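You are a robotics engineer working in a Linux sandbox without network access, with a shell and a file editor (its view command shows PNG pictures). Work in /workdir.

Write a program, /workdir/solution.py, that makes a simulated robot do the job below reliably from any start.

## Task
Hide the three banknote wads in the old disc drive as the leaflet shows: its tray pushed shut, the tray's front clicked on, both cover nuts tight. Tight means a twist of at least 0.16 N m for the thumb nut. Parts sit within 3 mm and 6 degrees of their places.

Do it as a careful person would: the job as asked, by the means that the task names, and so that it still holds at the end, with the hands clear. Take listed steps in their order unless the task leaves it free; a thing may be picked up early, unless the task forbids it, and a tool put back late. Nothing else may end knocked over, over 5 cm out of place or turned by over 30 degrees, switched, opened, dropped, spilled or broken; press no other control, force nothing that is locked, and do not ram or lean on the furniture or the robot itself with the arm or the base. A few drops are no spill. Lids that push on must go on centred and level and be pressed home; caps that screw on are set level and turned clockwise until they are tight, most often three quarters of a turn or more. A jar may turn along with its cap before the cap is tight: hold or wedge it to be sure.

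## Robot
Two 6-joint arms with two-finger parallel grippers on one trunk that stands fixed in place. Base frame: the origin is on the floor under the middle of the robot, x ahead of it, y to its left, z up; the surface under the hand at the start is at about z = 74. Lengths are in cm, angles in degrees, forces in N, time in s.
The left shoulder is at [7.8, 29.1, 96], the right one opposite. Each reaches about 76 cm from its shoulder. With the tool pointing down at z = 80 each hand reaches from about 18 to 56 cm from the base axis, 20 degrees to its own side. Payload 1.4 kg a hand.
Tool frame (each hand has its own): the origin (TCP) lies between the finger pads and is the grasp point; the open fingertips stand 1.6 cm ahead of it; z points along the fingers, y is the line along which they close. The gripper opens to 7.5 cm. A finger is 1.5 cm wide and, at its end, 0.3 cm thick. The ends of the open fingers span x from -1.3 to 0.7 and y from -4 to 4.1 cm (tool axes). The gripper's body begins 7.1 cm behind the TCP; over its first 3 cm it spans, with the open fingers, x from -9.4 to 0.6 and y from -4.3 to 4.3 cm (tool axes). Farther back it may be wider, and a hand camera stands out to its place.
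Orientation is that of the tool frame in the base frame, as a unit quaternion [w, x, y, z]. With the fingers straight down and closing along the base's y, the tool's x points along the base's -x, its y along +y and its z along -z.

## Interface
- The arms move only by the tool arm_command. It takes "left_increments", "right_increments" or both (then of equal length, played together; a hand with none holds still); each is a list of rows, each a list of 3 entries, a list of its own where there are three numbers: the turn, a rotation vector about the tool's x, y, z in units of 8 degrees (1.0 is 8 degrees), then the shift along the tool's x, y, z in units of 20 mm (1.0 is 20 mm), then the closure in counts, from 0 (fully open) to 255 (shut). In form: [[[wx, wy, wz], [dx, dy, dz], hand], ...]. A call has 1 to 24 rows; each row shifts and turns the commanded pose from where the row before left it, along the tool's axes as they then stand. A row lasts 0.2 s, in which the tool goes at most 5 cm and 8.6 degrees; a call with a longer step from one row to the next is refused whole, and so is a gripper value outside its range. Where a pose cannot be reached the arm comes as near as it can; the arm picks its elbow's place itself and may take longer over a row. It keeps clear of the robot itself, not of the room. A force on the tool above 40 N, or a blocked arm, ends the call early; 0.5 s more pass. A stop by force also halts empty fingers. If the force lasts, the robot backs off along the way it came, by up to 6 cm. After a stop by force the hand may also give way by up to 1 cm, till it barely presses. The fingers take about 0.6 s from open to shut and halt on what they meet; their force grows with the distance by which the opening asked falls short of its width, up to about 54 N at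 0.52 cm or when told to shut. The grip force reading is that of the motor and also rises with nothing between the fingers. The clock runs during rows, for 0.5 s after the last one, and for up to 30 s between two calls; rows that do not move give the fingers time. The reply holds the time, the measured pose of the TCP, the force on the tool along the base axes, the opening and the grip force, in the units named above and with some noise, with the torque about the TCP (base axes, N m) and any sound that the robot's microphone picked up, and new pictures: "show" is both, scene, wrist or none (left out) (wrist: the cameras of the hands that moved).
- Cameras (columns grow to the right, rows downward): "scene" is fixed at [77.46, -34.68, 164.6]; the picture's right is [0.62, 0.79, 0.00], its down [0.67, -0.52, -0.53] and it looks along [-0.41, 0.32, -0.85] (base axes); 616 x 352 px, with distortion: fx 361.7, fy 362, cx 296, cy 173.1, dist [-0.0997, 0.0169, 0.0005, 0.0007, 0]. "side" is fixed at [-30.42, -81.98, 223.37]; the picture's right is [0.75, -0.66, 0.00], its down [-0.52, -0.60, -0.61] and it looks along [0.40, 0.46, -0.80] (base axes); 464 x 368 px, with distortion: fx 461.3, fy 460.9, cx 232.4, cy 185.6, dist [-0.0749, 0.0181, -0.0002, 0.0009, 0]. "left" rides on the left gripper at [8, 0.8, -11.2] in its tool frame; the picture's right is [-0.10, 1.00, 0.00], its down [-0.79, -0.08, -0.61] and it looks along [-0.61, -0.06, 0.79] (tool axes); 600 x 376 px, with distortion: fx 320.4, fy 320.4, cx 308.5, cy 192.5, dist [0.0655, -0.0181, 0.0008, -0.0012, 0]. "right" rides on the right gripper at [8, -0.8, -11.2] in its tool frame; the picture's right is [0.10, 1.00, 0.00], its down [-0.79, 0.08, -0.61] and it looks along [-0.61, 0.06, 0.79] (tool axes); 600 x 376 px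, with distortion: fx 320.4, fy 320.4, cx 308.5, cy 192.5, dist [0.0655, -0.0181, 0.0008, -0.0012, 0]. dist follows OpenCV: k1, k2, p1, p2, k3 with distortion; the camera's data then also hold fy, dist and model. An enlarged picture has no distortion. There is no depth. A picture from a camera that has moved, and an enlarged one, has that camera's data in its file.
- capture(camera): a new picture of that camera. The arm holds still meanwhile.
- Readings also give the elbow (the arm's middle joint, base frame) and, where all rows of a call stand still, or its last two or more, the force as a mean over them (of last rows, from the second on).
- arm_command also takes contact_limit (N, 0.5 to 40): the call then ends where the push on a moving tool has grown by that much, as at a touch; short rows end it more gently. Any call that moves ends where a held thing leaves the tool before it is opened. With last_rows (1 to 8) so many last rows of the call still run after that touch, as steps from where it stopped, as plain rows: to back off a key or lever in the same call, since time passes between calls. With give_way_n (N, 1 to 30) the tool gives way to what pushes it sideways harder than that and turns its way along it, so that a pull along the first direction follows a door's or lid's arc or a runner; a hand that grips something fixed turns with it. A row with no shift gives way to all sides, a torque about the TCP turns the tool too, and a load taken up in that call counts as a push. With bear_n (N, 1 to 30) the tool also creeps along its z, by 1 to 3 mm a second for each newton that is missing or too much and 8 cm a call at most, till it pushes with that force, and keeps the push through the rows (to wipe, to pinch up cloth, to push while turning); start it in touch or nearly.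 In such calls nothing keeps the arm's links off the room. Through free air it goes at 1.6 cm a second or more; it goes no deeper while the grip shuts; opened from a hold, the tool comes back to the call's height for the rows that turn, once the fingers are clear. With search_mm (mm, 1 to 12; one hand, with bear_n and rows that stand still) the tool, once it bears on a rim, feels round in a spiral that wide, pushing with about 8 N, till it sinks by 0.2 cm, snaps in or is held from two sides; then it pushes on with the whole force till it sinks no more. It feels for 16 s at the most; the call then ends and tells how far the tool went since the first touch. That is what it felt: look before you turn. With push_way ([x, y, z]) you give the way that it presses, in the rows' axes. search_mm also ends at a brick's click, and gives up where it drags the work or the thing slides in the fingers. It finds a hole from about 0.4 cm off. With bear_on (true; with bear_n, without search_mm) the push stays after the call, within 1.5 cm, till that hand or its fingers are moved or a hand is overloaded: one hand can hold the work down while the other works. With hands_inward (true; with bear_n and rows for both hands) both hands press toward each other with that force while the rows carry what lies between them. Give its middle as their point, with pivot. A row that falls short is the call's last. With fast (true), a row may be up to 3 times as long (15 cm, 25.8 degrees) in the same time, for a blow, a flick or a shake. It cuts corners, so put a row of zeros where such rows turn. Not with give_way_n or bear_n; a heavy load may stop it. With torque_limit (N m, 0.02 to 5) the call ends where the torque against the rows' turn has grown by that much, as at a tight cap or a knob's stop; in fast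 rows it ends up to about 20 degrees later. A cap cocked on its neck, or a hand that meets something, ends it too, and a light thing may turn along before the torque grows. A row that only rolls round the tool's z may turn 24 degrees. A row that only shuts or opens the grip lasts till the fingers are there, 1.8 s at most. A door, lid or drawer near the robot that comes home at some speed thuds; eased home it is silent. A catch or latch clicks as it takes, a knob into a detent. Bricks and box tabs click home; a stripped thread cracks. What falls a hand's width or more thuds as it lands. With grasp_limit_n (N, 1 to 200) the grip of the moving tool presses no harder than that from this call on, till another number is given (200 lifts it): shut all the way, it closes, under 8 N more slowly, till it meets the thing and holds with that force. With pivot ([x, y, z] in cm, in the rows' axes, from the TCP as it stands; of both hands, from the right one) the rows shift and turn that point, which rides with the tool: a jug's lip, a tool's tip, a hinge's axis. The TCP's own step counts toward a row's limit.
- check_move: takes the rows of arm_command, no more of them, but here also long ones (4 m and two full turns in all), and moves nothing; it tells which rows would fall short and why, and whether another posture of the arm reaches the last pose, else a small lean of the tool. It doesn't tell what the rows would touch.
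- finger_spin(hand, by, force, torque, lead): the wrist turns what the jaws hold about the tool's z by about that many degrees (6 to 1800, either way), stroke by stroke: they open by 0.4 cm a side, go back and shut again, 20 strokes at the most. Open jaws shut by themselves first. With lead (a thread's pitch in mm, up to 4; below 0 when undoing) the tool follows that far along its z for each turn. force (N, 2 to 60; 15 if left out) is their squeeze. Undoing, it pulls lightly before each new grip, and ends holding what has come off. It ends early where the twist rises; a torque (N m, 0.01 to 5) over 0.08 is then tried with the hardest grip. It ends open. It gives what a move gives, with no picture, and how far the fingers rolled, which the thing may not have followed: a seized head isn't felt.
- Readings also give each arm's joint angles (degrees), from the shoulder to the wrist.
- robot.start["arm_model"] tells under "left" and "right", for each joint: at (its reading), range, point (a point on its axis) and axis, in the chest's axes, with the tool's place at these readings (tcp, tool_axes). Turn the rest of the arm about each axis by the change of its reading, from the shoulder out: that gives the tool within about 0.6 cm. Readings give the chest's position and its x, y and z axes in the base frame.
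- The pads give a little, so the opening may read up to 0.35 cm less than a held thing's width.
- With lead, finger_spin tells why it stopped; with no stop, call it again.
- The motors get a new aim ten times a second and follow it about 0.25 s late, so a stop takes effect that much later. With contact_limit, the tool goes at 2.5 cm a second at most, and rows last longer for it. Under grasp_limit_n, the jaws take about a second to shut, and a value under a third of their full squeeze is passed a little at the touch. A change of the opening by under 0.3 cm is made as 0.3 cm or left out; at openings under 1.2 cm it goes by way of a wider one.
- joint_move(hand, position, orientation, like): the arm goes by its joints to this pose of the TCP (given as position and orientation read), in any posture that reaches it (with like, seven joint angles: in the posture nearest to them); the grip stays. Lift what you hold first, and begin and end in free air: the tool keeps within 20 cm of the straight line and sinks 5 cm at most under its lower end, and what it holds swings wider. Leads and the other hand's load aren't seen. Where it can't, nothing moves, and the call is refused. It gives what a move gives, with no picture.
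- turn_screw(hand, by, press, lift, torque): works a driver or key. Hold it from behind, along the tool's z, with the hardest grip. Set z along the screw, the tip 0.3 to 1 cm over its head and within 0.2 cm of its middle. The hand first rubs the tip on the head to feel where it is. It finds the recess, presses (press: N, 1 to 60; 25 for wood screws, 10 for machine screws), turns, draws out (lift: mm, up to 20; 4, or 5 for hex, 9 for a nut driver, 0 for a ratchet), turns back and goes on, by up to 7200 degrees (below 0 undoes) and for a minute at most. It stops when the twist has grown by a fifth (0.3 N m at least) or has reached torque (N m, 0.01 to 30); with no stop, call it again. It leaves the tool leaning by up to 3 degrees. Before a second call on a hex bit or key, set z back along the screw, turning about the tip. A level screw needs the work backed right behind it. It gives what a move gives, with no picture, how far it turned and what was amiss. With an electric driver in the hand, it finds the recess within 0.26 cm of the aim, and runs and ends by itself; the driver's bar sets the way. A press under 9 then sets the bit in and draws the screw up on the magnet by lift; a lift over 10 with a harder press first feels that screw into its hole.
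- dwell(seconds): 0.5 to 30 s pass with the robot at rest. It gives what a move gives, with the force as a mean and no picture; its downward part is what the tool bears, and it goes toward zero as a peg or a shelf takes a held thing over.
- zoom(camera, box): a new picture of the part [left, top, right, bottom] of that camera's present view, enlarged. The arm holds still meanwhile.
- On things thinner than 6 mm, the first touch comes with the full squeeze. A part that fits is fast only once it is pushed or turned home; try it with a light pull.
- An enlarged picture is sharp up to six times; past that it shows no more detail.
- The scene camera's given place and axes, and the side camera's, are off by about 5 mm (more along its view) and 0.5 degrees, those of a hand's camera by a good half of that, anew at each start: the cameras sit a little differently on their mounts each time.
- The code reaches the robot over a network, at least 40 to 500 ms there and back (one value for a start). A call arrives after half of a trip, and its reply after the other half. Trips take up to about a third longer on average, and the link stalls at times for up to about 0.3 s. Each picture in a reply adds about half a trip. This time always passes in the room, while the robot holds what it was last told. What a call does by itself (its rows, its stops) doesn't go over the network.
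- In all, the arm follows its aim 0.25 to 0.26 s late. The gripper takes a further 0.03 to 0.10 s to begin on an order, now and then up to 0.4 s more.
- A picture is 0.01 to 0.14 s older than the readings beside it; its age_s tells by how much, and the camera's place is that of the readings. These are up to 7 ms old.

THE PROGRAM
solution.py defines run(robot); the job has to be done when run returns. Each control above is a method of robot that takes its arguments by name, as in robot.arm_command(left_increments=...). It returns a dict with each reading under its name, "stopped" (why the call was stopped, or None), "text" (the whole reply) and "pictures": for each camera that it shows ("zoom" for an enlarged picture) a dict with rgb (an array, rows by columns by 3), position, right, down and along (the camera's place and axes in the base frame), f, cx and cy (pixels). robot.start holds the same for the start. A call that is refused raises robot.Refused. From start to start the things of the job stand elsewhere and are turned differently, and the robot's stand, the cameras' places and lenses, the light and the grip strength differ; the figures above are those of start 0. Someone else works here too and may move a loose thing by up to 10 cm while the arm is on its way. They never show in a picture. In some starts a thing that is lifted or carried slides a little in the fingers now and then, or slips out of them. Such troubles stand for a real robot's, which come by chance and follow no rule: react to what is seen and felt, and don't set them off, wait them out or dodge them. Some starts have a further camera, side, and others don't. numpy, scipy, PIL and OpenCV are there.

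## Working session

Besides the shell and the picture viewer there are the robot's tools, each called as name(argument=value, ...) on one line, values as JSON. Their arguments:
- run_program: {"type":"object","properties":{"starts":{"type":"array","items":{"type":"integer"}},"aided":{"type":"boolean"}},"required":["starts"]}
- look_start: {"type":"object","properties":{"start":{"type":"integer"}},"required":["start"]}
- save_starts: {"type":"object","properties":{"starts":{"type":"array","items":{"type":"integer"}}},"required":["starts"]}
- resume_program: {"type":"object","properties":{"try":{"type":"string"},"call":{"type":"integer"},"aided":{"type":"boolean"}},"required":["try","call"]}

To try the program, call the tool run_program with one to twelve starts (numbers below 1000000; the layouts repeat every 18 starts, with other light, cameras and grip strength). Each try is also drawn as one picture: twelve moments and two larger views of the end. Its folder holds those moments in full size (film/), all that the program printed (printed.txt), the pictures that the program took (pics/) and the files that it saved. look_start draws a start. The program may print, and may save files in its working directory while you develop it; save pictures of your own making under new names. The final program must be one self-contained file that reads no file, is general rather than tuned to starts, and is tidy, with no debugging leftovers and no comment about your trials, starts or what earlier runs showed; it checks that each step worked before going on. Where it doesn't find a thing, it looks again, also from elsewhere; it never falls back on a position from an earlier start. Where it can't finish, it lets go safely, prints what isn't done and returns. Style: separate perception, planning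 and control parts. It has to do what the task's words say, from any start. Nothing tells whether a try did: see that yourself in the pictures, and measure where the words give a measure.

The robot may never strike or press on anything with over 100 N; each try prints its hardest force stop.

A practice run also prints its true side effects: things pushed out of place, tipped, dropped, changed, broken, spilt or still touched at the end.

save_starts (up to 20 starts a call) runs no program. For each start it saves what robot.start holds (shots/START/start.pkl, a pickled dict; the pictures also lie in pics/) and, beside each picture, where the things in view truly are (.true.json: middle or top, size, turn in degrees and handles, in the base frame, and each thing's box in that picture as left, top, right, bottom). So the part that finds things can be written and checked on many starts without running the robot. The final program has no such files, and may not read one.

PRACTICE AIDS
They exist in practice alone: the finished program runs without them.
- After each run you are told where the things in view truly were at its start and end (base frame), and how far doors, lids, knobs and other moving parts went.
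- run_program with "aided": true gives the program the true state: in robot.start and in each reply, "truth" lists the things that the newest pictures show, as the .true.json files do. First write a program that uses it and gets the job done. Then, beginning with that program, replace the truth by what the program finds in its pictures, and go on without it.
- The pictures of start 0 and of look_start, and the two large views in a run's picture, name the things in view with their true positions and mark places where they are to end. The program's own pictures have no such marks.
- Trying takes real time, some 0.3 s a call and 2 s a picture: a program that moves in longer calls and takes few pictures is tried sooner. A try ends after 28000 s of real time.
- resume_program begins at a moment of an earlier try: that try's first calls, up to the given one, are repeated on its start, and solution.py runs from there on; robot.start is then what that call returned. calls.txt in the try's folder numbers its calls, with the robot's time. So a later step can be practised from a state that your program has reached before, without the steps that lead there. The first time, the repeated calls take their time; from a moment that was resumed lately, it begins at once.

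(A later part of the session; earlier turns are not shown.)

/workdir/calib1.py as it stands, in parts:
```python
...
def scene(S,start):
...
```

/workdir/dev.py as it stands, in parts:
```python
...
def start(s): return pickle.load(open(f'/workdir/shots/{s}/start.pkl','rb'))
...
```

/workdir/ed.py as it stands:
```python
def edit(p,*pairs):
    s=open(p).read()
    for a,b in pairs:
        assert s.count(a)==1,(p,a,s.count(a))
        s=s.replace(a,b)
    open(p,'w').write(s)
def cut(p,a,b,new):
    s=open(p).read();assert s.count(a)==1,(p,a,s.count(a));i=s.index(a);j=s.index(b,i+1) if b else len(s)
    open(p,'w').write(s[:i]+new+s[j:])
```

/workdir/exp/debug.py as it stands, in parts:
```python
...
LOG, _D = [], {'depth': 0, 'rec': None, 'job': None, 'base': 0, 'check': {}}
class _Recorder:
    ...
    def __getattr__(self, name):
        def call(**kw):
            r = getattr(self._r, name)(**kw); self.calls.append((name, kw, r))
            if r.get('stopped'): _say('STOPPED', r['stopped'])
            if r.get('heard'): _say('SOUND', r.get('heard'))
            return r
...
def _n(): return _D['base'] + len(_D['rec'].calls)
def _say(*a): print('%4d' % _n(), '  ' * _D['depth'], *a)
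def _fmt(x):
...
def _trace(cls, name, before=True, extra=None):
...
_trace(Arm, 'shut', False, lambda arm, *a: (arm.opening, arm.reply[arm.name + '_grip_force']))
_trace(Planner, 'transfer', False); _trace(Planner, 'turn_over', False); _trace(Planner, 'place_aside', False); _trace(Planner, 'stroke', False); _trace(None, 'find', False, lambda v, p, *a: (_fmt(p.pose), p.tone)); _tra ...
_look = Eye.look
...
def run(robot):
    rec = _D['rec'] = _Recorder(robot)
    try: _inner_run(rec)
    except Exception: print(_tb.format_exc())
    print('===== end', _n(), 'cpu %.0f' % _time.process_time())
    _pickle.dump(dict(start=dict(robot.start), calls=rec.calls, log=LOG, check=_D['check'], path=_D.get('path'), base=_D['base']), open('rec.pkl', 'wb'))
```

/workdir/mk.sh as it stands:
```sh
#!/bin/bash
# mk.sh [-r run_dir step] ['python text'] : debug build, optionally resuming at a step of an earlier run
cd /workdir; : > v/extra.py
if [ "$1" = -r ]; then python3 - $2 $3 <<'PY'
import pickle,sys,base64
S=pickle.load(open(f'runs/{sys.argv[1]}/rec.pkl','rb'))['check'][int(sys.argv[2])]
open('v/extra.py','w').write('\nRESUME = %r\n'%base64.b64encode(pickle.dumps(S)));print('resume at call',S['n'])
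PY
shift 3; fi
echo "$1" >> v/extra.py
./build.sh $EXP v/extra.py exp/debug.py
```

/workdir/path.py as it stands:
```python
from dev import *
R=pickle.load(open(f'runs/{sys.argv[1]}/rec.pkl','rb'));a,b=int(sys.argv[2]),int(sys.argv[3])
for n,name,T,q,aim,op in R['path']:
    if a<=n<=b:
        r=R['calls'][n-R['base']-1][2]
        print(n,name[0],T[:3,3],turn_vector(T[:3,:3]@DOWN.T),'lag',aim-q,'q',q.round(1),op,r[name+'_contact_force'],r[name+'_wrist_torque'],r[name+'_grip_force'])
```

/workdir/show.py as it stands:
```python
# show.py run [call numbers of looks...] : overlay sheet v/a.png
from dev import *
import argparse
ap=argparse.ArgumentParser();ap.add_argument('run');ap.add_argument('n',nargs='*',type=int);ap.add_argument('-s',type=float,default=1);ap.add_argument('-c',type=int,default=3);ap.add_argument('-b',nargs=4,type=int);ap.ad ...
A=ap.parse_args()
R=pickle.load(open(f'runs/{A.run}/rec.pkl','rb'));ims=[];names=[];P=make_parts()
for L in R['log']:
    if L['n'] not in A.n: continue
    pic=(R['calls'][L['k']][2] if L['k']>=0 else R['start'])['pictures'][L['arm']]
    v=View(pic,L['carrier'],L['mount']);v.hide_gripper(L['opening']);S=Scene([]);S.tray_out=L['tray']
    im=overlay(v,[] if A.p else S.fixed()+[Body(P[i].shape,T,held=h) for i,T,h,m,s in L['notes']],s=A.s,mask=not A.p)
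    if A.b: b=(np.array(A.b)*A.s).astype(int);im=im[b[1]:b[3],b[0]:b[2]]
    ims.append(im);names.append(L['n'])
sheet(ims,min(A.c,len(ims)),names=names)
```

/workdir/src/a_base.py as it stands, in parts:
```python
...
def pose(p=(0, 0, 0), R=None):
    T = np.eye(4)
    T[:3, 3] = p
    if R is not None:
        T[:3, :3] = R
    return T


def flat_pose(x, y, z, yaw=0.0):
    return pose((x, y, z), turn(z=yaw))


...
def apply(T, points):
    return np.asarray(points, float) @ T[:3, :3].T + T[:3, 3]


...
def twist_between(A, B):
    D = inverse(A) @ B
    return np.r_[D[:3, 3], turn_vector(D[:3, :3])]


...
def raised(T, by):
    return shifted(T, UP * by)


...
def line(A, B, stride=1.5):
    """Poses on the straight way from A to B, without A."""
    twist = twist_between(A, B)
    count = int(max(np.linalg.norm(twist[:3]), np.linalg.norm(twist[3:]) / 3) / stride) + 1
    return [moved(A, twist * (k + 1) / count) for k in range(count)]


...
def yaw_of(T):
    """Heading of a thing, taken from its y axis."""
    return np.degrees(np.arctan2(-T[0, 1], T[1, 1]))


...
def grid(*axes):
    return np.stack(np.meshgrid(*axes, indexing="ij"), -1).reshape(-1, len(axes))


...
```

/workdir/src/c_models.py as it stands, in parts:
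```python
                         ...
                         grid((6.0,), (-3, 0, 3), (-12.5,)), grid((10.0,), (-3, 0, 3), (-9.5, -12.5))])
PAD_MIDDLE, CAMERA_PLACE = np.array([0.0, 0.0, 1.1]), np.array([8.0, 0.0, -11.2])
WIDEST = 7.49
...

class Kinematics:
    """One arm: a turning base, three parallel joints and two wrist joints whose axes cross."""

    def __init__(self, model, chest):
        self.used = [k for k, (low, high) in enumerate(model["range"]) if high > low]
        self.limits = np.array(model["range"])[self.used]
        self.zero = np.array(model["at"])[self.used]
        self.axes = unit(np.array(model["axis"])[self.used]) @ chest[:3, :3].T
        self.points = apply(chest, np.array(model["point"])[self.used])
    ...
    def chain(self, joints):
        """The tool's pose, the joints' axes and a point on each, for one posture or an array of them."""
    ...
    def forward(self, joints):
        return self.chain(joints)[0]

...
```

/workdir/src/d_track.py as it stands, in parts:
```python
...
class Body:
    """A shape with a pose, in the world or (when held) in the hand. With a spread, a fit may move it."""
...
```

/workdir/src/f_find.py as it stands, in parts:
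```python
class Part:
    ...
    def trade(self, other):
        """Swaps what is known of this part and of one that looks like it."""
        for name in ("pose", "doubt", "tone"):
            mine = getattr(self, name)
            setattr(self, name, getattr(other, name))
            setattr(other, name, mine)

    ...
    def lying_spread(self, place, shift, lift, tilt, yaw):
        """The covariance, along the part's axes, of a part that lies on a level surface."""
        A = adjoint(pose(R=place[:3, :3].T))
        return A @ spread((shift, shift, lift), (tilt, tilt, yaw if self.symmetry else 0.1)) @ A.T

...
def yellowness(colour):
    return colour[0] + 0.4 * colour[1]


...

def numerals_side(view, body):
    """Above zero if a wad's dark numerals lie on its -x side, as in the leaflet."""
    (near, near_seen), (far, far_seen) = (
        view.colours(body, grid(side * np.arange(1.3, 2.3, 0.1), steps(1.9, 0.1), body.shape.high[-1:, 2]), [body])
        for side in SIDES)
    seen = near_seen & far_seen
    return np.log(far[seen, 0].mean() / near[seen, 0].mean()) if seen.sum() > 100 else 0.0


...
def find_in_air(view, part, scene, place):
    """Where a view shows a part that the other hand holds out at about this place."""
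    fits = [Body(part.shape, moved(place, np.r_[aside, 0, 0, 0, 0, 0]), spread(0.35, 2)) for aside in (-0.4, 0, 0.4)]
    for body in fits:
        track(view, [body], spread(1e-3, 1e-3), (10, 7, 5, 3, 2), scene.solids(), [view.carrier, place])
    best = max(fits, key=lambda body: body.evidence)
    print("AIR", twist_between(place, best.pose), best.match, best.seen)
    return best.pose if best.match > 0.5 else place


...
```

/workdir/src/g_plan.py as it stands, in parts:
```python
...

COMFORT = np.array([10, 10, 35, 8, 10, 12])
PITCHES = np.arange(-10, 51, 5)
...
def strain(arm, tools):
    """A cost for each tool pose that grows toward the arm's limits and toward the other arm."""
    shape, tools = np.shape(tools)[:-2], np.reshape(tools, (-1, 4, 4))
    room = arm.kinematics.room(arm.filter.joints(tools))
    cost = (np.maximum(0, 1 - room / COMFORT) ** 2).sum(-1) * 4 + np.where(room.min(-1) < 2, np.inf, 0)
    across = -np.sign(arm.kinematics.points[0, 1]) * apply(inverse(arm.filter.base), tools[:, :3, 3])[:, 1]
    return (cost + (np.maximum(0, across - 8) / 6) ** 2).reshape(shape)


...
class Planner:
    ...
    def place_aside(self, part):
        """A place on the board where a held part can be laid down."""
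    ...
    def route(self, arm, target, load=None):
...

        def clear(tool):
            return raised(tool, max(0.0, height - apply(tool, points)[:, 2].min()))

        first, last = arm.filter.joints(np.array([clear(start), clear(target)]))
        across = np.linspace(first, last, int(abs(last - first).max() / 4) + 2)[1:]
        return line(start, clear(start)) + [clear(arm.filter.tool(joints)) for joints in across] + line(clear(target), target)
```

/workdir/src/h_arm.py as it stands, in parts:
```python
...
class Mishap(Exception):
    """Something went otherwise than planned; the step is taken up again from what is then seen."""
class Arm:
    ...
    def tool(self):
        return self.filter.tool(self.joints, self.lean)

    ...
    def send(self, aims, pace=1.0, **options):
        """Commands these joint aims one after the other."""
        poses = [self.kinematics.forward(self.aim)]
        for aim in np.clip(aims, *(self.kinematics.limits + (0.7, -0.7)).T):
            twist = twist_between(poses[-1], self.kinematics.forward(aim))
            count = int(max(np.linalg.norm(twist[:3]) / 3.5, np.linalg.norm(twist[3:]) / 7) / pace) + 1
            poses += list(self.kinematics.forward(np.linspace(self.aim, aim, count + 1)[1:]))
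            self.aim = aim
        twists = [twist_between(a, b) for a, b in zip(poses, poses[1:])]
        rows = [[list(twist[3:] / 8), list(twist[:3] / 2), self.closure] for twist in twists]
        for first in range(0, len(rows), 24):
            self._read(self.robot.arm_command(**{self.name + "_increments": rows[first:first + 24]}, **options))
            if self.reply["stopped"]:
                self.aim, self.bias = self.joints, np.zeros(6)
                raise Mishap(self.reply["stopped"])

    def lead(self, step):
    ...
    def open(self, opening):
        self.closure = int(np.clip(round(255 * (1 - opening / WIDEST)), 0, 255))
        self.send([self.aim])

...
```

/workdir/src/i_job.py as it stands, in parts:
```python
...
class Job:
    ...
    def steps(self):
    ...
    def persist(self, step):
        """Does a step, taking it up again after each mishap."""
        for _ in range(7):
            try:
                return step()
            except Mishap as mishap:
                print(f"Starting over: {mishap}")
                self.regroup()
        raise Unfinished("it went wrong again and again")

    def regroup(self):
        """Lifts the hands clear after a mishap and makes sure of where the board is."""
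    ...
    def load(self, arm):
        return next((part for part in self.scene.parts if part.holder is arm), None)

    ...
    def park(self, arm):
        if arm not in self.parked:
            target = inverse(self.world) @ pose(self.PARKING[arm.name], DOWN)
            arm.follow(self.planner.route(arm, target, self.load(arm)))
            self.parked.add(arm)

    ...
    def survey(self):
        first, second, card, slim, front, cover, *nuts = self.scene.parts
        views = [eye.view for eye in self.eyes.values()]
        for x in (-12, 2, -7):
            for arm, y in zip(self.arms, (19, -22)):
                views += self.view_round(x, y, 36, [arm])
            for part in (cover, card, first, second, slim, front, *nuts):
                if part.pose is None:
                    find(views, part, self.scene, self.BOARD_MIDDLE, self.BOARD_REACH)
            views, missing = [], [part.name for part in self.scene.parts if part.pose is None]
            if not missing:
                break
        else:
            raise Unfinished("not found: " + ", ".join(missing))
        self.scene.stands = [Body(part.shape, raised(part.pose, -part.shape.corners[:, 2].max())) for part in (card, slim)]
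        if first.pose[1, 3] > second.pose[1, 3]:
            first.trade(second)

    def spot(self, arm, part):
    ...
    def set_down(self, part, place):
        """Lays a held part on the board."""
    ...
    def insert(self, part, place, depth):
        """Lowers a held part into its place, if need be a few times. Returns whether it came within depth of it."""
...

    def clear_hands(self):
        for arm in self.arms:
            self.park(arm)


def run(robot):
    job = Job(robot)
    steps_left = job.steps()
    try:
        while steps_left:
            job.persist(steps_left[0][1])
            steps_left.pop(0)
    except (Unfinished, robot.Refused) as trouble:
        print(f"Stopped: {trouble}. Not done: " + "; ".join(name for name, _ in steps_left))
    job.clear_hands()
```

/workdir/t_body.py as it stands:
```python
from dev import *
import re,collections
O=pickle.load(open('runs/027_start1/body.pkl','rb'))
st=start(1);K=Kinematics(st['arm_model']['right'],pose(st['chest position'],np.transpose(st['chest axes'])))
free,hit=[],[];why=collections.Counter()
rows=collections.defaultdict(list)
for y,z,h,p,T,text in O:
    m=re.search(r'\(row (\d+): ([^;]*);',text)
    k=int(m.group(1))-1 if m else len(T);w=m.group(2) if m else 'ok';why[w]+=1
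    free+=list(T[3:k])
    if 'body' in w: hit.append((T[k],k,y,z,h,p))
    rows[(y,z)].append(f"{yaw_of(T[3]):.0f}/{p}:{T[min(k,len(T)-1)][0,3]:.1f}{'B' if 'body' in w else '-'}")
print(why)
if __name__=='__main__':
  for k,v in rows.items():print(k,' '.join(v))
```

```bash
cd /workdir; python3 - <<'EOF'
from ed import *
edit('src/c_models.py',("""class Kinematics:""","""def room_from_trunk(tools):
    \"\"\"How far a hand at these poses (base frame) stays from the robot's bench and from the arms' columns on it.\"\"\"
    x, y, z = np.moveaxis(tools[:, :3, :3] @ HAND_OUTLINE.T + tools[:, :3, 3:], 1, 0)
    return np.minimum(np.maximum(x - 17.3, z - 85.5), np.maximum(np.hypot(x - 6, abs(y) - 30) - 6.6, z - 103.3)).min(1)


class Kinematics:"""),
("PAD_MIDDLE, CAMERA_PLACE","HAND_OUTLINE = np.vstack([grid((0.6,), (-4, 4), (1.5,)), grid((-8, -4.4, 0.6), (-5.9, 5.9), (-4, -10)), [(9.3, 0, -11.4)]])\nPAD_MIDDLE, CAMERA_PLACE"))
edit('src/g_plan.py',("""    \"\"\"A cost for each tool pose that grows toward the arm's limits and toward the other arm.\"\"\"
    shape, tools = np.shape(tools)[:-2], np.reshape(tools, (-1, 4, 4))
    room = arm.kinematics.room(arm.filter.joints(tools))
""","""    \"\"\"A cost for each tool pose that grows toward the arm's limits, the robot's trunk and the other arm.\"\"\"
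    shape, tools = np.shape(tools)[:-2], np.reshape(tools, (-1, 4, 4))
    joints = arm.filter.joints(tools)
    room = np.c_[arm.kinematics.room(joints), 3 * room_from_trunk(arm.kinematics.forward(joints))]
"""),("COMFORT = np.array([10, 10, 35, 8, 10, 12])","COMFORT = np.array([10, 10, 35, 8, 10, 12, 8])"))
cut('src/g_plan.py',"        def clear(tool):",None,'''        def clear(tool):
            return raised(tool, max(0.0, height - apply(tool, points)[:, 2].min()))

        for _ in range(5):
            first, last = arm.filter.joints(np.array([clear(start), clear(target)]))
            across = [clear(arm.filter.tool(joints)) for joints in np.linspace(first, last, int(abs(last - first).max() / 4) + 2)]
            if room_from_trunk(arm.kinematics.forward(arm.filter.joints(np.array(across)))).min() > 0.6:
                break
            height += 2.5
        return line(start, across[0]) + across[1:] + line(across[-1], target)
''')
edit('src/h_arm.py',("""            if self.reply["stopped"]:
                self.aim, self.bias = self.joints, np.zeros(6)
                raise Mishap(self.reply["stopped"])
""","""            if self.reply["stopped"] or "out of reach" in self.reply["text"]:
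                self.aim, self.bias = self.joints, np.zeros(6)
                raise Mishap(self.reply["stopped"] or "the arm fell short")
"""))
edit('src/f_find.py',('    print("AIR", twist_between(place, best.pose), best.match, best.seen)\n',''))
edit('exp/debug.py',("def _say(*a): print('%4d' % _n(), '  ' * _D['depth'], *a)","""_LOGF = open('log.txt', 'w'); _print = print
def print(*a):
    _print(*a, file=_LOGF); _LOGF.flush()
    if not str(a[0]).startswith('====='): _print(_n(), *[str(x)[-700:] for x in a])
def _say(*a): _print('%4d' % _n(), '  ' * _D['depth'], *a, file=_LOGF)"""),
("            if r.get('heard'): _say('SOUND', r.get('heard'))","""            if r.get('heard'): _say('SOUND', r.get('heard')); _print(_n(), r.get('heard'))
            if 'out of reach' in r['text']: _say('SHORT', [l for l in r['text'].split('\\n') if 'out of reach' in l])"""),
("print('===== end', _n()","print('end', _n()"),("_trace(None, 'find_tray', False)","_trace(None, 'find_tray', False); _trace(None, 'find_in_air', False)"))
EOF
python3 - <<'EOF'
import sys;sys.path.insert(0,'/workdir')
from t_body import *
F=np.array(free);H=np.array([h[0] for h in hit])
print(np.percentile(room_from_trunk(F),[0,1,5,10]),np.percentile(room_from_trunk(H),[5,50,80,95,100]))
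EOF
./build.sh;  OMP_NUM_THREADS=1 python3 t_plan.py 1 11 12 | cut -c1-260; grep -n "fall short\|out of reach" -r runs/*/calls.txt | head -5; head -5 runs/026_start1/calls.txt | cut -c1-200
```

```text
Counter({"the arm would meet the robot's body": 159, 'ok': 59, 'joint 6 at its end (1 is at the shoulder)': 16, 'joint 4 at its end (1 is at the shoulder)': 13})
[-1.99 -0.5   0.1   0.91] [-1.56 -0.81 -0.5   0.09  0.98]
2038 solution.py
1 [38.3 -7. ] 4 lrlr green r+0h-0e52/94 | green l+0h-0e140/54 | card r+0h-30e91/93 | slim r+0h-0e133/91 | front views rlrl
   over 1.5s r+10 y-5.3 [ 42.  24. 128.  23.  99.  62.] [ 70.   9. 131.   2.  86. -82.] -> +0 [ 23.  31. 105.  54.  39. -12.] @[28.  6. 87.] z[ 0.15  0.61 -0.78] [-0.39 -0.68 -0.62] direct=False aside(-9,25,-0)
   r+20h-0e59/124 | cover l+10h-90e109/57 | nut r+0h30e145/73 Sr+0h160/150 | nut r+5h150e145/61 Sl+10h70/150
11 [ 43.3 -12. ] 2 lrlr green r+0h-0e61/84 | green l+20h-0e140/47 | card r+0h-30e64/84 | slim r+0h-0e116/81 | front views rrrr r-10h-0e140/72 | cover l+30h-90e98/55 | nut r+0h30e138/72 Sr+0h150/150 | nut r+15h60e141/62 Sr+15h110/150
12 [43.3 -7. ] 3 lrlr green r+10h-0e50/92 | green l+0h-90e137/115@(-13,17) r+5h-0e63/71 | card r+0h-30e72/76 | slim r+0h-0e121/73 | front views llll r+0h90e111/95@(3,-21) r+0h-0e97/84 | cover l+20h-90e98/55 | nut r+0h150e138/81 Sl+0h70/150 | nut r+20h60e137/58
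1 6.1 s arm_command
2 7.0 s arm_command
3 10.1 s arm_command
4 11.2 s arm_command
5 44.6 s arm_command
```

```bash
cd /workdir; python3 - <<'EOF'
from ed import *
edit('src/i_job.py',("""        for _ in range(7):
            try:
                return step()
            except Mishap as mishap:
                print(f"Starting over: {mishap}")
                self.regroup()
""","""        for attempt in range(9):
            try:
                if attempt:
                    self.regroup()
                return step()
            except Mishap as mishap:
                print(f"Starting over: {mishap}")
"""),
("views = [eye.view for eye in self.eyes.values()]","views = [eye.view for eye in self.eyes.values() if eye.match >= 0.4]"),
("""        self.scene.stands = [Body(part.shape""","""        sort_wads(first, second, slim)
        self.scene.stands = [Body(part.shape"""),
("""        if first.pose[1, 3] > second.pose[1, 3]:
            first.trade(second)
""",""))
cut('src/i_job.py','    def clear_hands',None,'''    def clear_hands(self):
        for arm in self.arms:
            part = self.load(arm)
            if part:
                self.set_down(part, self.planner.place_aside(part))
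        for arm in self.arms:
            self.park(arm)


def run(robot):
    job = Job(robot)
    steps_left = job.steps()
    try:
        while steps_left:
            job.persist(steps_left[0][1])
            steps_left.pop(0)
    except (Unfinished, robot.Refused) as trouble:
        print(f"Stopped: {trouble}. Not done: " + "; ".join(name for name, _ in steps_left))
    try:
        job.persist(job.clear_hands)
    except (Unfinished, robot.Refused) as trouble:
        print(f"The hands are not clear: {trouble}")
''')
edit('src/f_find.py',("""def numerals_side(view, body):""","""def sort_wads(first, second, slim):
    \"\"\"Makes the yellowest of the three wads the slim one, and the thick one nearer to the tray the first.\"\"\"
    yellowest = max((first, second, slim), key=lambda wad: yellowness(wad.tone))
    if yellowest is not slim:
        yellowest.trade(slim)
        for wad in (yellowest, slim):
            wad.pose = flat_pose(*wad.pose[:2, 3], 0, yaw_of(wad.pose)) @ wad.rests[0]
            wad.doubt = wad.doubt + wad.lying_spread(wad.pose, 0.2, 0.1, 0.2, 1)
    if first.pose[1, 3] > second.pose[1, 3]:
        first.trade(second)


def numerals_side(view, body):"""))
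EOF
./mk.sh ''
```

```text
2162 solution.py
```

run_program(starts=[1,10,4,11])

```text
start 1: the program ran to its end; ended at 83 s after 37 calls; force stops 0; side effects: drive wad is still touched; picture: runs/028_start1/film.png
truly, at the start (base frame, cm): green banknote wad middle [25.6, 23.5, 75.3], turned -90.0 degrees; green banknote wad middle [25.6, 14.5, 75.3], turned -90.0 degrees; dummy circuit card middle [42.3, -40.5, 76.1], turned -90.0 degrees; slim banknote wad middle [27.3, -40.0, 75.8], turned -90.0 degrees; drive cover middle [40.3, 18.1, 76.1], turned -90.0 degrees; tray front middle [22.2, -7.7, 75.4], turned 70.0 degrees; thumb nut middle [24.3, -20.5, 75.5], turned -90.0 degrees; thumb nut middle [24.3, -26.5, 75.5], turned -90.0 degrees; old drive tray middle [38.3, -22.8, 78.0], slid to 12.5 (shut 0.0, open 12.5); blue parts board middle [34.8, -10.0, 74.8], turned -90.0 degrees; old disc drive middle [38.3, -7.0, 77.3], turned -90.0 degrees; disc drive leaflet middle [65.4, 1.6, 87.3], turned -90.0 degrees
truly, at the end (base frame, cm): green banknote wad middle [25.6, 23.5, 75.3], turned -90.0 degrees; green banknote wad middle [25.5, 14.5, 80.3], turned -90.0 degrees; dummy circuit card middle [42.3, -40.5, 76.1], turned -90.0 degrees; slim banknote wad middle [27.3, -40.0, 75.8], turned -90.0 degrees; drive cover middle [40.3, 18.1, 76.1], turned -90.0 degrees; tray front middle [22.2, -7.7, 75.4], turned 69.0 degrees; thumb nut middle [24.3, -20.5, 75.5], turned -90.0 degrees; thumb nut middle [24.3, -26.5, 75.5], turned -90.0 degrees; old disc drive middle [38.3, -7.0, 77.3], turned -90.0 degrees; blue parts board middle [34.8, -10.0, 74.8], turned -90.0 degrees; old drive tray middle [38.3, -22.8, 78.0], slid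 to 12.5 (shut 0.0, open 12.5); disc drive leaflet middle [65.4, 1.6, 87.3], turned -90.0 degrees
truly, parts that move: old drive tray slides from 0 (shut) to 125 (open) mm: 125 at the start, 125 to 125 on the way, 125 at the end
20 Starting over: the arm fell short
21 Starting over: the arm fell short
22 Starting over: the arm fell short
23 Starting over: the arm fell short
24 Starting over: the arm fell short
25 Starting over: the arm fell short
26 Starting over: the arm fell short
27 Starting over: the arm fell short
28 Starting over: the arm fell short
28 Stopped: it went wrong again and again. Not done: first thick wad into its pocket; second thick wad into its pocket; circuit card onto its posts; tray pushed shut; slim wad into the tray; tray front clicked on; cover on; first nut tight; second nut tight
29 Starting over: the arm fell short
30 Starting over: the arm fell short
31 Starting over: the arm fell short
32 Starting over: the arm fell short
33 Starting over: the arm fell short
34 Starting over: the arm fell short
35 Starting over: the arm fell short
36 Starting over: the arm fell short
37 Starting over: the arm fell short
37 The hands are not clear: it went wrong again and again
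37 end 37 cpu 49

start 10: the program ran to its end; ended at 887 s after 586 calls; force stops 0; side effects: none; picture: runs/028_start10/film.png
truly, at the start (base frame, cm): green banknote wad middle [41.3, 22.7, 75.3], turned 77.0 degrees; green banknote wad middle [40.6, 14.5, 75.3], turned -90.0 degrees; dummy circuit card middle [57.3, -40.5, 76.1], turned -90.0 degrees; slim banknote wad middle [42.3, -40.0, 75.8], turned -90.0 degrees; drive cover middle [55.3, 18.2, 76.1], turned -90.0 degrees; tray front middle [40.6, -8.1, 75.4], turned -25.0 degrees; thumb nut middle [40.5, -22.0, 75.5], turned 178.0 degrees; thumb nut middle [39.3, -26.5, 75.5], turned -90.0 degrees; blue parts board middle [49.8, -10.0, 74.8], turned -90.0 degrees; old drive tray middle [53.3, -22.8, 78.0], slid to 12.5 (shut 0.0, open 12.5); old disc drive middle [53.3, -7.0, 77.3], turned -90.0 degrees
truly, at the end (base frame, cm): green banknote wad middle [53.3, -4.3, 75.6], turned -90.0 degrees; green banknote wad middle [53.3, -11.4, 75.6], turned -90.0 degrees; dummy circuit card middle [53.3, -7.5, 76.9], turned -90.0 degrees; slim banknote wad middle [53.2, -10.0, 78.1], turned -90.0 degrees; drive cover middle [46.9, 15.1, 76.1], turned -92.0 degrees; tray front middle [53.3, -17.6, 78.3], turned -90.0 degrees; thumb nut middle [40.5, -22.0, 75.5], turned 178.0 degrees; thumb nut middle [39.3, -26.5, 75.5], turned -90.0 degrees; blue parts board middle [49.8, -10.0, 74.8], turned -90.0 degrees; old drive tray middle [53.2, -10.2, 78.0], slid to 0.0 (shut 0.0, open 12.5); old disc drive middle [53.2, -6.9, 77.3], turned -90.0 degrees
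truly, parts that move: old drive tray slides from 0 (shut) to 125 (open) mm: 125 at the start, -0 to 125 on the way, 0 at the end
344 snap
369 Starting over: the drive is not seen where it should be
394 Starting over: the drive is not seen where it should be
403 Starting over: the drive is not seen where it should be
548 Starting over: the drive is not seen where it should be
556 Starting over: the drive is not seen where it should be
562 Starting over: the drive is not seen where it should be
569 Starting over: the drive is not seen where it should be
576 Starting over: the drive is not seen where it should be
580 Starting over: the drive is not seen where it should be
580 Stopped: it went wrong again and again. Not done: cover on; first nut tight; second nut tight
581 Starting over: stopped in row 24 (left hand): the held thing left the tool; the commanded pose is now the measured one
586 end 586 cpu 102

start 4: the program ran to its end; ended at 544 s after 378 calls; force stops 0; side effects: none; picture: runs/028_start4/film.png
truly, at the start (base frame, cm): green banknote wad middle [40.6, 38.5, 75.3], turned -90.0 degrees; green banknote wad middle [40.0, 31.1, 75.3], turned 83.0 degrees; dummy circuit card middle [57.3, -25.5, 76.1], turned -90.0 degrees; slim banknote wad middle [42.3, -25.0, 75.8], turned -90.0 degrees; drive cover middle [55.3, 33.2, 76.1], turned -90.0 degrees; tray front middle [39.1, 8.0, 75.6], turned -180.0 degrees; thumb nut middle [38.3, -4.0, 75.5], turned 31.0 degrees; thumb nut middle [37.6, -10.7, 75.5], turned -13.0 degrees; old disc drive middle [53.3, 8.0, 77.3], turned -90.0 degrees; blue parts board middle [49.8, 5.0, 74.8], turned -90.0 degrees; backup drive box middle [52.8, -70.2, 75.6], turned -90.0 degrees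; old drive tray middle [53.3, -7.8, 78.0], slid to 12.5 (shut 0.0, open 12.5)
truly, at the end (base frame, cm): green banknote wad middle [53.3, 10.7, 75.6], turned -90.0 degrees; green banknote wad middle [53.4, 3.7, 75.6], turned -90.0 degrees; dummy circuit card middle [53.3, 7.5, 76.9], turned -90.0 degrees; slim banknote wad middle [53.2, 4.9, 78.1], turned -90.0 degrees; drive cover middle [55.3, 33.2, 76.1], turned -90.0 degrees; tray front middle [52.9, -5.0, 75.4], turned -168.0 degrees; thumb nut middle [38.3, -4.0, 75.5], turned 31.0 degrees; thumb nut middle [37.6, -10.7, 75.5], turned -13.0 degrees; old disc drive middle [53.3, 8.1, 77.3], turned -90.0 degrees; blue parts board middle [49.8, 5.0, 74.8], turned -90.0 degrees; old drive tray middle [53.3, 4.8, 78.0], slid to 0.0 (shut 0.0, open 12.5)
truly, parts that move: old drive tray slides from 0 (shut) to 125 (open) mm: 125 at the start, -0 to 125 on the way, 0 at the end
345 Starting over: the tray front is not seen where it was
355 Starting over: the tray front is not seen where it was
365 Starting over: the tray front is not seen where it was
377 Stopped: the hands cannot stand the tray front up. Not done: tray front clicked on; cover on; first nut tight; second nut tight
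378 end 378 cpu 95

start 11: the program ran to its end; ended at 1622 s after 838 calls; force stops 0; side effects: none; picture: runs/028_start11/film.png
truly, at the start (base frame, cm): green banknote wad middle [28.7, 17.6, 75.3], turned -47.0 degrees; green banknote wad middle [30.6, 9.5, 75.3], turned -90.0 degrees; dummy circuit card middle [47.3, -45.5, 76.1], turned -90.0 degrees; slim banknote wad middle [32.3, -45.0, 75.8], turned -90.0 degrees; drive cover middle [45.3, 13.1, 76.1], turned -90.0 degrees; tray front middle [29.2, -12.0, 75.6], turned -180.0 degrees; thumb nut middle [29.3, -25.5, 75.5], turned -90.0 degrees; thumb nut middle [29.3, -31.5, 75.5], turned -90.0 degrees; old drive tray middle [43.3, -27.8, 78.0], slid to 12.5 (shut 0.0, open 12.5); blue parts board middle [39.8, -15.0, 74.8], turned -90.0 degrees; old disc drive middle [43.3, -12.0, 77.3], turned -90.0 degrees; disc drive leaflet middle [69.9, -15.3, 87.3], turned -80.0 degrees
truly, at the end (base frame, cm): green banknote wad middle [43.4, -9.3, 75.6], turned -90.0 degrees; green banknote wad middle [43.3, -16.4, 75.6], turned -90.0 degrees; dummy circuit card middle [43.4, -12.6, 76.9], turned -90.0 degrees; slim banknote wad middle [43.4, -15.1, 78.1], turned -90.0 degrees; drive cover middle [43.4, -11.9, 79.1], turned -90.0 degrees; tray front middle [43.3, -22.7, 78.3], turned -90.0 degrees; thumb nut middle [38.2, -3.3, 79.9], turned -137.0 degrees; thumb nut middle [48.6, -3.3, 79.9], turned -141.0 degrees; old drive tray middle [43.3, -15.3, 78.0], slid to 0.0 (shut 0.0, open 12.5); blue parts board middle [39.8, -15.0, 74.8], turned -90.0 degrees; old disc drive middle [43.3, -12.0, 77.3], turned -90.0 degrees
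truly, parts that move: old drive tray slides from 0 (shut) to 125 (open) mm: 125 at the start, 0 to 125 on the way, 0 at the end
57 Starting over: the arm fell short
63 Starting over: the arm fell short
325 snap
838 end 838 cpu 81
```

```bash
cd /workdir; grep -h SHORT runs/028_*/log.txt | cut -c1-260 | sed -n '1,4p;19,24p'; grep -E "^ +(1[0-9]|20) " runs/028_start1/log.txt | cut -c1-170 | grep -v find; python3 path.py 028_start1 17 20 | cut -c1-200;  python3 path.py 028_start11 54 63 | cut -c1-200
```

```text
  20        SHORT ['right hand out of reach, approached as far as the arm can: row 3 (row 3: the arm would meet the other arm; short by 0.4 cm and 0.0 degrees)']
  21    SHORT ['right hand out of reach, approached as far as the arm can: row 1 (row 1: the arm would meet the other arm; short by 2.3 cm and 1.0 degrees)']
  22    SHORT ['right hand out of reach, approached as far as the arm can: row 1 (row 1: the arm would meet the other arm; short by 2.4 cm and 1.0 degrees)']
  23    SHORT ['right hand out of reach, approached as far as the arm can: row 1 (row 1: the arm would meet the other arm; short by 2.4 cm and 1.0 degrees)']
  57        SHORT ["left hand out of reach, approached as far as the arm can: row 1 (row 1: the arm would meet the robot's body; short by 0.4 cm and 0.0 degrees)"]
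  63        SHORT ["left hand out of reach, approached as far as the arm can: row 3 (row 3: the arm would meet the robot's body; short by 0.3 cm and 0.0 degrees)"]
  11        settle [-12.81 21.53 3.57 y0.0 t175.1] 0.15 -> None (1) [-0.03 -0.12 -0.01 -0.28  0.24 -0.  ]
  13        look right 0.83 [-0.03 -0.01  0.    0.02  0.04  0.05] wad:0.95/108[-12.71 21.54 -0.02 y0.0 t0.1] wad:0.92/89 cover:0.88/22
  16        settle [-12.80 21.54 1.76 y0.0 t175.1] 0.09 2.00 -> None (3) [ 0.01 -0.05 -0.18 -0.04  0.06 -0.07]
  17        shut 15 -> None (1) (5.04, 12.7)
  19        look right 0.79 [-0.04 -0.01 -0.08 -0.07  0.06  0.07] wad*:0.95/76[-12.73 21.48 2.05 y0.3 t0.2] wad:0.94/109 cover:0.91/22
  19      pick  -> True (15) 
  19    fetch  -> [0.00 -4.40 0.26 y-0.0 t0.0] (15) 
  19    insert thick wad [0.00 -4.40 0.26 y-0.0 t0.0] 0.17
  19      line_up thick wad [0.00 -4.40 0.26 y-0.0 t0.0] [[0.   0.   2.2 ] [0.   0.   0.85]]
  20        SHORT ['right hand out of reach, approached as far as the arm can: row 3 (row 3: the arm would meet the other arm; short by 0.4 cm and 0.0 degrees)']
  20  regroup 
17 r [-12.77  21.61   1.97] [ 0.17 -4.99 -0.03] lag [-0.07 -1.1   0.81 -0.79  0.03 -0.19] q [62.4 61.8 57.7 58.9 93.2 64.9] 5.04 [-0.2, 0.9, 0.6] [-0.03, -0.02, 0.0] 12.7
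18 r [-12.85  21.5    4.07] [-0.14 -4.88  0.07] lag [-0.03 -1.26 -0.63  0.51  0.02  0.07] q [62.5 60.2 56.1 62.5 93.2 64.8] 5.04 [1.4, 1.4, -0.9] [0.06, -0.03, 0.0] 12.8
19 r [-12.8   21.5    4.08] [-0.03 -4.89  0.07] lag [ 0.05 -0.76 -0.45  0.48  0.08  0.12] q [62.4 60.1 56.2 62.4 93.2 64.8] 5.04 [0.8, 2.0, -1.6] [0.04, -0.02, 0.01] 12.6
54 l [-15.12  29.4    3.76] [ 10.   -23.36  42.46] lag [ 0.15  0.22  0.43 -0.73  0.14  0.11] q [ 34.4  13.7 138.4  25.2 111.6  74.2] 6.61 [0.3, 1.1, 1.0] [-0.02, 0.02, -0.02] 0.1
55 l [-15.18  29.49   3.55] [ 10.34 -23.26  42.56] lag [ 0.07  0.53  0.24 -1.11  0.32  0.34] q [ 34.4  14.2 138.4  25.  111.7  74.3] 6.61 [-1.0, 0.9, 0.4] [0.01, 0.06, -0.02] 0.0
56 l [-14.82  29.27   3.78] [  9.3  -23.83  42.98] lag [ 0.18 -0.65  0.19 -0.64  0.06 -0.02] q [ 34.3  13.6 138.5  24.3 111.6  74.4] 6.61 [-0.5, 0.6, -1.3] [0.03, -0.01, 0.05] 0.1
58 l [-14.86  29.41  10.96] [  9.23 -23.94  43.01] lag [ 0.27 -0.54 -1.04  0.8   0.01  0.05] q [ 34.1   1.9 131.3  43.  111.6  74.2] 6.61 [0.1, 0.7, -2.0] [-0.03, -0.06, -0.01] 0.0
59 l [-14.87  29.41  10.98] [  9.33 -23.94  43.08] lag [ 0.15 -0.29 -0.64  0.44 -0.05 -0.12] q [ 34.1   2.  131.2  43.1 111.7  74.3] 6.61 [-0.7, -0.5, -0.1] [-0.01, -0.01, 0.0] 0.0
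60 l [-15.36  29.55   7.32] [ 10.54 -23.16  42.38] lag [ 0.12  0.08  0.02 -0.15  0.02 -0.08] q [ 34.5   7.3 135.3  35.3 111.8  74.4] 6.61 [0.5, 0.5, 0.5] [-0.02, 0.04, -0.01] 0.1
61 l [-15.3   29.54   7.28] [ 10.3  -23.28  42.41] lag [ 0.17  0.14 -0.16  0.26  0.06  0.02] q [ 34.5   7.2 135.5  34.9 111.7  74.3] 7.49 [-0.5, -0.4, 0.3] [-0.02, 0.01, 0.0] 0.0
62 l [-15.3   29.53   7.27] [ 10.3  -23.28  42.4 ] lag [ 0.1  -0.01 -0.2   0.22  0.03  0.01] q [ 34.5   7.2 135.5  34.9 111.7  74.3] 7.49 [0.0, 0.6, 0.7] [-0.01, 0.01, 0.0] 0.1
```

```bash
cd /workdir; cat > t_park.py <<'EOF'
from dev import *
st=start(11);ch=pose(st['chest position'],np.transpose(st['chest axes']))
K=Kinematics(st['arm_model']['left'],ch);print(K.limits.T)
T=K.forward(np.array([[34.4,14.7,138.6,23.9,112,74.6]]));print(room_from_trunk(T),apply(T[0],HAND_OUTLINE[-1]))
for q in ([0,-6,105,80,90,0],[0,-25,100,70,90,0],[0,-30,110,60,90,0],[0,-20,90,80,90,0],[0,-30,100,80,90,0],[0,-15,80,80,90,0]):
    T,ax,pts=K.chain(np.array(q,float));print(q,T[:3,3],T[:3,2],'elbow',pts[2],'wrist',pts[3],room_from_trunk(T[None]),apply(T,HAND_OUTLINE)[:,2].min())
EOF
python3 t_park.py; grep -E "^ +(34[5-9]|3[5-9][0-9]|40[0-5]) " runs/028_start10/log.txt | cut -c1-190 | head -75
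```

```text
[[-148.  -88.    2.  -88.    2. -118.]
 [ 173.  118.  175.   88.  178.  118.]]
[1.26] [18.56  8.92 85.  ]
[0, -6, 105, 80, 90, 0] [ 26.38  29.99 100.25] [ 0.02 -0.   -1.  ] elbow [  5.22  29.98 122.27] wrist [ 30.37  29.98 124.36] [8.19] 98.74354279491216
[0, -25, 100, 70, 90, 0] [ 29.12  29.99 109.86] [ 0.57  0.   -0.82] elbow [ -3.17  29.97 119.93] wrist [ 18.95  29.98 132.07] [10.57] 108.28837106848555
[0, -30, 110, 60, 90, 0] [ 29.95  29.99 107.79] [ 0.64  0.   -0.77] elbow [ -5.22  29.97 118.87] wrist [ 17.88  29.98 129.03] [7.25] 106.25959994775785
[0, -20, 90, 80, 90, 0] [ 28.13  29.99 111.82] [ 0.5   0.   -0.87] elbow [ -1.05  29.97 120.82] wrist [ 19.93  29.98 134.83] [13.75] 110.22366841979014
[0, -30, 100, 80, 90, 0] [ 23.96  29.99 109.88] [ 0.5   0.   -0.87] elbow [ -5.22  29.97 118.87] wrist [ 15.76  29.98 132.89] [9.92] 108.27791050995613
[0, -15, 80, 80, 90, 0] [ 31.    29.99 115.09] [ 0.57  0.   -0.82] elbow [  1.15  29.98 121.51] wrist [ 20.83  29.98 137.3 ] [15.8] 113.52007418895673
 348      look right 0.78 [ 0.03 -0.11  0.04 -0.03 -0.06 -0.2 ] card:0.58/12 wad:0.78/99 front:0.83/23[-0.04 -10.67 3.60 y-90.3 t0.1] cover:0.18/1
 348  seat cover
 348    fetch cover
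 348      transfer cover -> (<left p50 h-90 w1.82> [0.00 0.12 3.00 y-0.0 t0.0] True) (0) 
 348      pick cover <left p50 h-90 w1.82>
 353        look left 0.76 [ 0.16 -0.28  0.1  -0.22 -0.59 -0.47] wad:0.76/18 front:0.92/31 cover:0.96/77[2.03 25.19 -0.03 y0.0 t0.1] nut:0.37/1
 355        look left 0.67 [-0.07  0.    0.04 -0.03  0.05  0.07] wad:0.44/9 cover:0.80/81[2.07 25.17 -0.03 y-0.2 t0.1]
 357        settle [2.07 26.01 4.84 y-90.2 t130.1] 0.15 -> None (1) [-0.01  0.01 -0.06  0.01  0.7   0.15]
 359        look left 0.67 [ 0.04  0.03  0.03 -0.02 -0.12  0.01] cover:0.73/61[2.06 25.15 -0.03 y-0.1 t0.1]
 360        settle [2.06 25.99 3.04 y-90.1 t130.1] 0.09 2.00 -> None (1) [ 0.04 -0.02 -0.09  0.02  0.2   0.06]
 361        shut 40 -> None (1) (1.96, 40.9)
 363        look left 0.61 [-0.02  0.   -0.03  0.04  0.07 -0.01] cover*:0.71/62[1.38 25.50 1.15 y0.0 t1.8]
 363      pick  -> True (15) 
 363    fetch  -> [0.00 0.12 3.00 y-0.0 t0.0] (15) 
 363    insert cover [0.00 0.12 3.00 y-0.0 t0.0] 0.17
 363      line_up cover [0.00 0.12 3.00 y-0.0 t0.0] [[0.  0.  3. ] [0.  0.  1.5]]
 365        look left 0.00 [ 0.  0.  0. -0. -0.  0.] cover*:0.66/19[-0.48 0.67 6.05 y0.1 t2.2]
 368        settle [-0.01 0.96 9.15 y-90.0 t130.1] 0.15 12.63 3 -> None (3) [ 0.11  0.01  0.34 -0.48 -0.58 -0.12]
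 369        look left FAILED 0.07 [ 0.  0.  0. -0.  0.  0.] cover*:0.86/19[-0.18 1.10 4.92 y0.3 t15.5]
 369  regroup 
 371    look left 0.07 [0. 0. 0. 0. 0. 0.] cover*:0.82/22[-0.17 1.42 7.73 y0.5 t16.0]
 371  seat cover
 371    fetch cover
 371    fetch  -> [0.00 0.12 3.00 y-0.0 t0.0] (0) 
 371    insert cover [0.00 0.12 3.00 y-0.0 t0.0] 0.17
 371      line_up cover [0.00 0.12 3.00 y-0.0 t0.0] [[0.  0.  3. ] [0.  0.  1.5]]
 373        look left 0.07 [ 0.  0.  0.  0. -0. -0.] cover*:0.82/22[-0.42 0.49 6.30 y0.6 t1.7]
 374        settle [-0.02 1.11 9.89 y-90.0 t115.2] 0.15 12.63 3 -> None (1) [ 0.07 -0.12 -0.02 -0.59  0.15 -0.14]
 375        look left 0.06 [ 0.  0.  0.  0. -0.  0.] cover*:0.80/23[-0.08 0.29 5.99 y0.0 t0.6]
 382        settle [-0.02 1.10 8.40 y-90.0 t115.2] 0.15 12.63 3 -> None (7) [-0.04  0.13 -0.42  0.38  0.01  0.25]
 383        look left 0.08 [0. 0. 0. 0. 0. 0.] cover*:0.63/13[0.06 0.09 5.05 y-0.2 t1.8]
 393        settle [-0.02 1.10 8.40 y-90.0 t115.2] 0.06 12.63 -> None (10) [-0.04  0.05  0.05  0.11  0.16 -0.04]
 394        look left FAILED 0.06 [ 0.  0.  0.  0.  0. -0.] cover*:0.00/1[0.05 0.88 4.48 y-0.0 t14.1]
 394  regroup 
 396    look left FAILED 0.05 [ 0.  0.  0. -0. -0. -0.] cover*:0.67/31[-0.38 0.76 5.43 y-0.6 t14.4]
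 396    get_bearings 
 399      look left 0.55 [ 0.14 -0.18  0.03 -0.1  -0.22 -0.01] card:0.48/8 wad:0.73/13 front:0.79/10 cover*:0.12/6[-31.77 34.74 22.72 y88.6 t76.5]
 400      look right 0.72 [-0.08 -0.05 -0.05  0.05 -0.03  0.  ] card:0.32/2 front:0.77/11 nut:0.80/11 nut:0.79/12
 400  seat cover
 400    fetch cover
 400    fetch  -> [0.00 0.12 3.00 y-0.0 t0.0] (0) 
 400    insert cover [0.00 0.12 3.00 y-0.0 t0.0] 0.17
 400      line_up cover [0.00 0.12 3.00 y-0.0 t0.0] [[0.  0.  3. ] [0.  0.  1.5]]
 403        look left FAILED 0.03 [ 0.  0.  0. -0.  0. -0.] cover*:0.65/5[0.04 -0.26 6.90 y0.5 t10.2]
 403  regroup 
 405    look left 0.00 [ 0.  0.  0.  0.  0. -0.] cover*:0.57/5[-0.31 0.07 8.42 y1.1 t9.3]
 405  seat cover
 405    fetch cover
 405    fetch  -> [0.00 0.12 3.00 y-0.0 t0.0] (0) 
 405    insert cover [0.00 0.12 3.00 y-0.0 t0.0] 0.17
 405      line_up cover [0.00 0.12 3.00 y-0.0 t0.0] [[0.  0.  3. ] [0.  0.  1.5]]
```

```bash
cd /workdir; python3 show.py 028_start10 353 359 363 365 369 375 -s 0.8; grep -A14 "seat cover" runs/028_start11/log.txt | cut -c1-170 | head -3;  grep -A22 "insert cover" runs/028_start11/log.txt | cut -c1-190 | head -18
```

```text
 329  seat cover
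 329    fetch cover
 329      transfer cover -> (<left p30 h-90 w1.82> [0.00 0.12 3.00 y-0.0 t0.0] True) (0) 
 341    insert cover [0.00 0.12 3.00 y-0.0 t0.0] 0.17
 341      line_up cover [0.00 0.12 3.00 y-0.0 t0.0] [[0.  0.  3. ] [0.  0.  1.5]]
 343        look left 0.75 [-0.    0.05 -0.06  0.14  0.03  0.05] cover*:0.89/63[-0.49 0.34 6.44 y0.1 t1.4]
 346        settle [-0.01 0.58 9.23 y-89.8 t149.8] 0.15 12.63 3 -> None (3) [ 0.17  0.09  0.25 -0.19 -0.15 -0.02]
 347        look left 0.74 [-0.04  0.02 -0.04  0.09  0.06 -0.03] cover*:0.87/62[-0.08 0.31 5.57 y0.0 t0.5] nut:0.74/7 nut:0.71/6
 350        settle [-0.01 0.57 7.73 y-89.8 t149.7] 0.15 12.63 3 -> None (3) [ 0.08 -0.1   0.07 -0.39 -0.26  0.02]
 351        look left 0.74 [-0.   -0.01  0.01 -0.01  0.   -0.01] cover*:0.90/63[-0.11 0.20 4.42 y-0.0 t0.5] nut:0.76/12 nut:0.71/10
 352        settle [-0.01 0.57 7.73 y-89.8 t149.7] 0.06 12.63 -> None (1) [-0.02  0.01 -0.05 -0.03 -0.27  0.1 ]
 353        look left 0.73 [-0.01 -0.02  0.02 -0.03  0.03 -0.01] cover*:0.90/63[0.09 0.09 4.42 y-0.0 t0.1] nut:0.75/13 nut:0.75/10
 363        settle [-0.01 0.57 7.73 y-89.8 t149.7] 0.06 12.63 -> None (10) [0.18 0.1  0.12 0.16 0.01 0.06]
 364        look left 0.73 [-0.    0.01 -0.02  0.05 -0.01  0.  ] cover*:0.89/63[-0.10 0.18 4.42 y0.1 t0.1] nut:0.74/12 nut:0.73/10
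 367        settle [-0.01 0.57 7.73 y-89.8 t149.7] 0.06 12.63 -> None (3) [-0.    0.06  0.01  0.03 -0.06 -0.01]
 382      lower [-0.01 0.57 6.13 y-89.8 t149.7] 12.63 -> 0.06 (15) [ 0.02 -0.05 -0.06  0.04  0.08 -0.03]
 382    insert  -> True (41) 
 382    release cover
 386    look left 0.85 [ 0.02 -0.01  0.03  0.03 -0.09 -0.03] front:0.80/40 cover:0.96/80[0.06 0.17 2.95 y0.2 t0.1] nut:0.80/18 nut:0.71/14
===== 8 first nut tight call 386 cpu 70
 386  screw_on thumb nut
```

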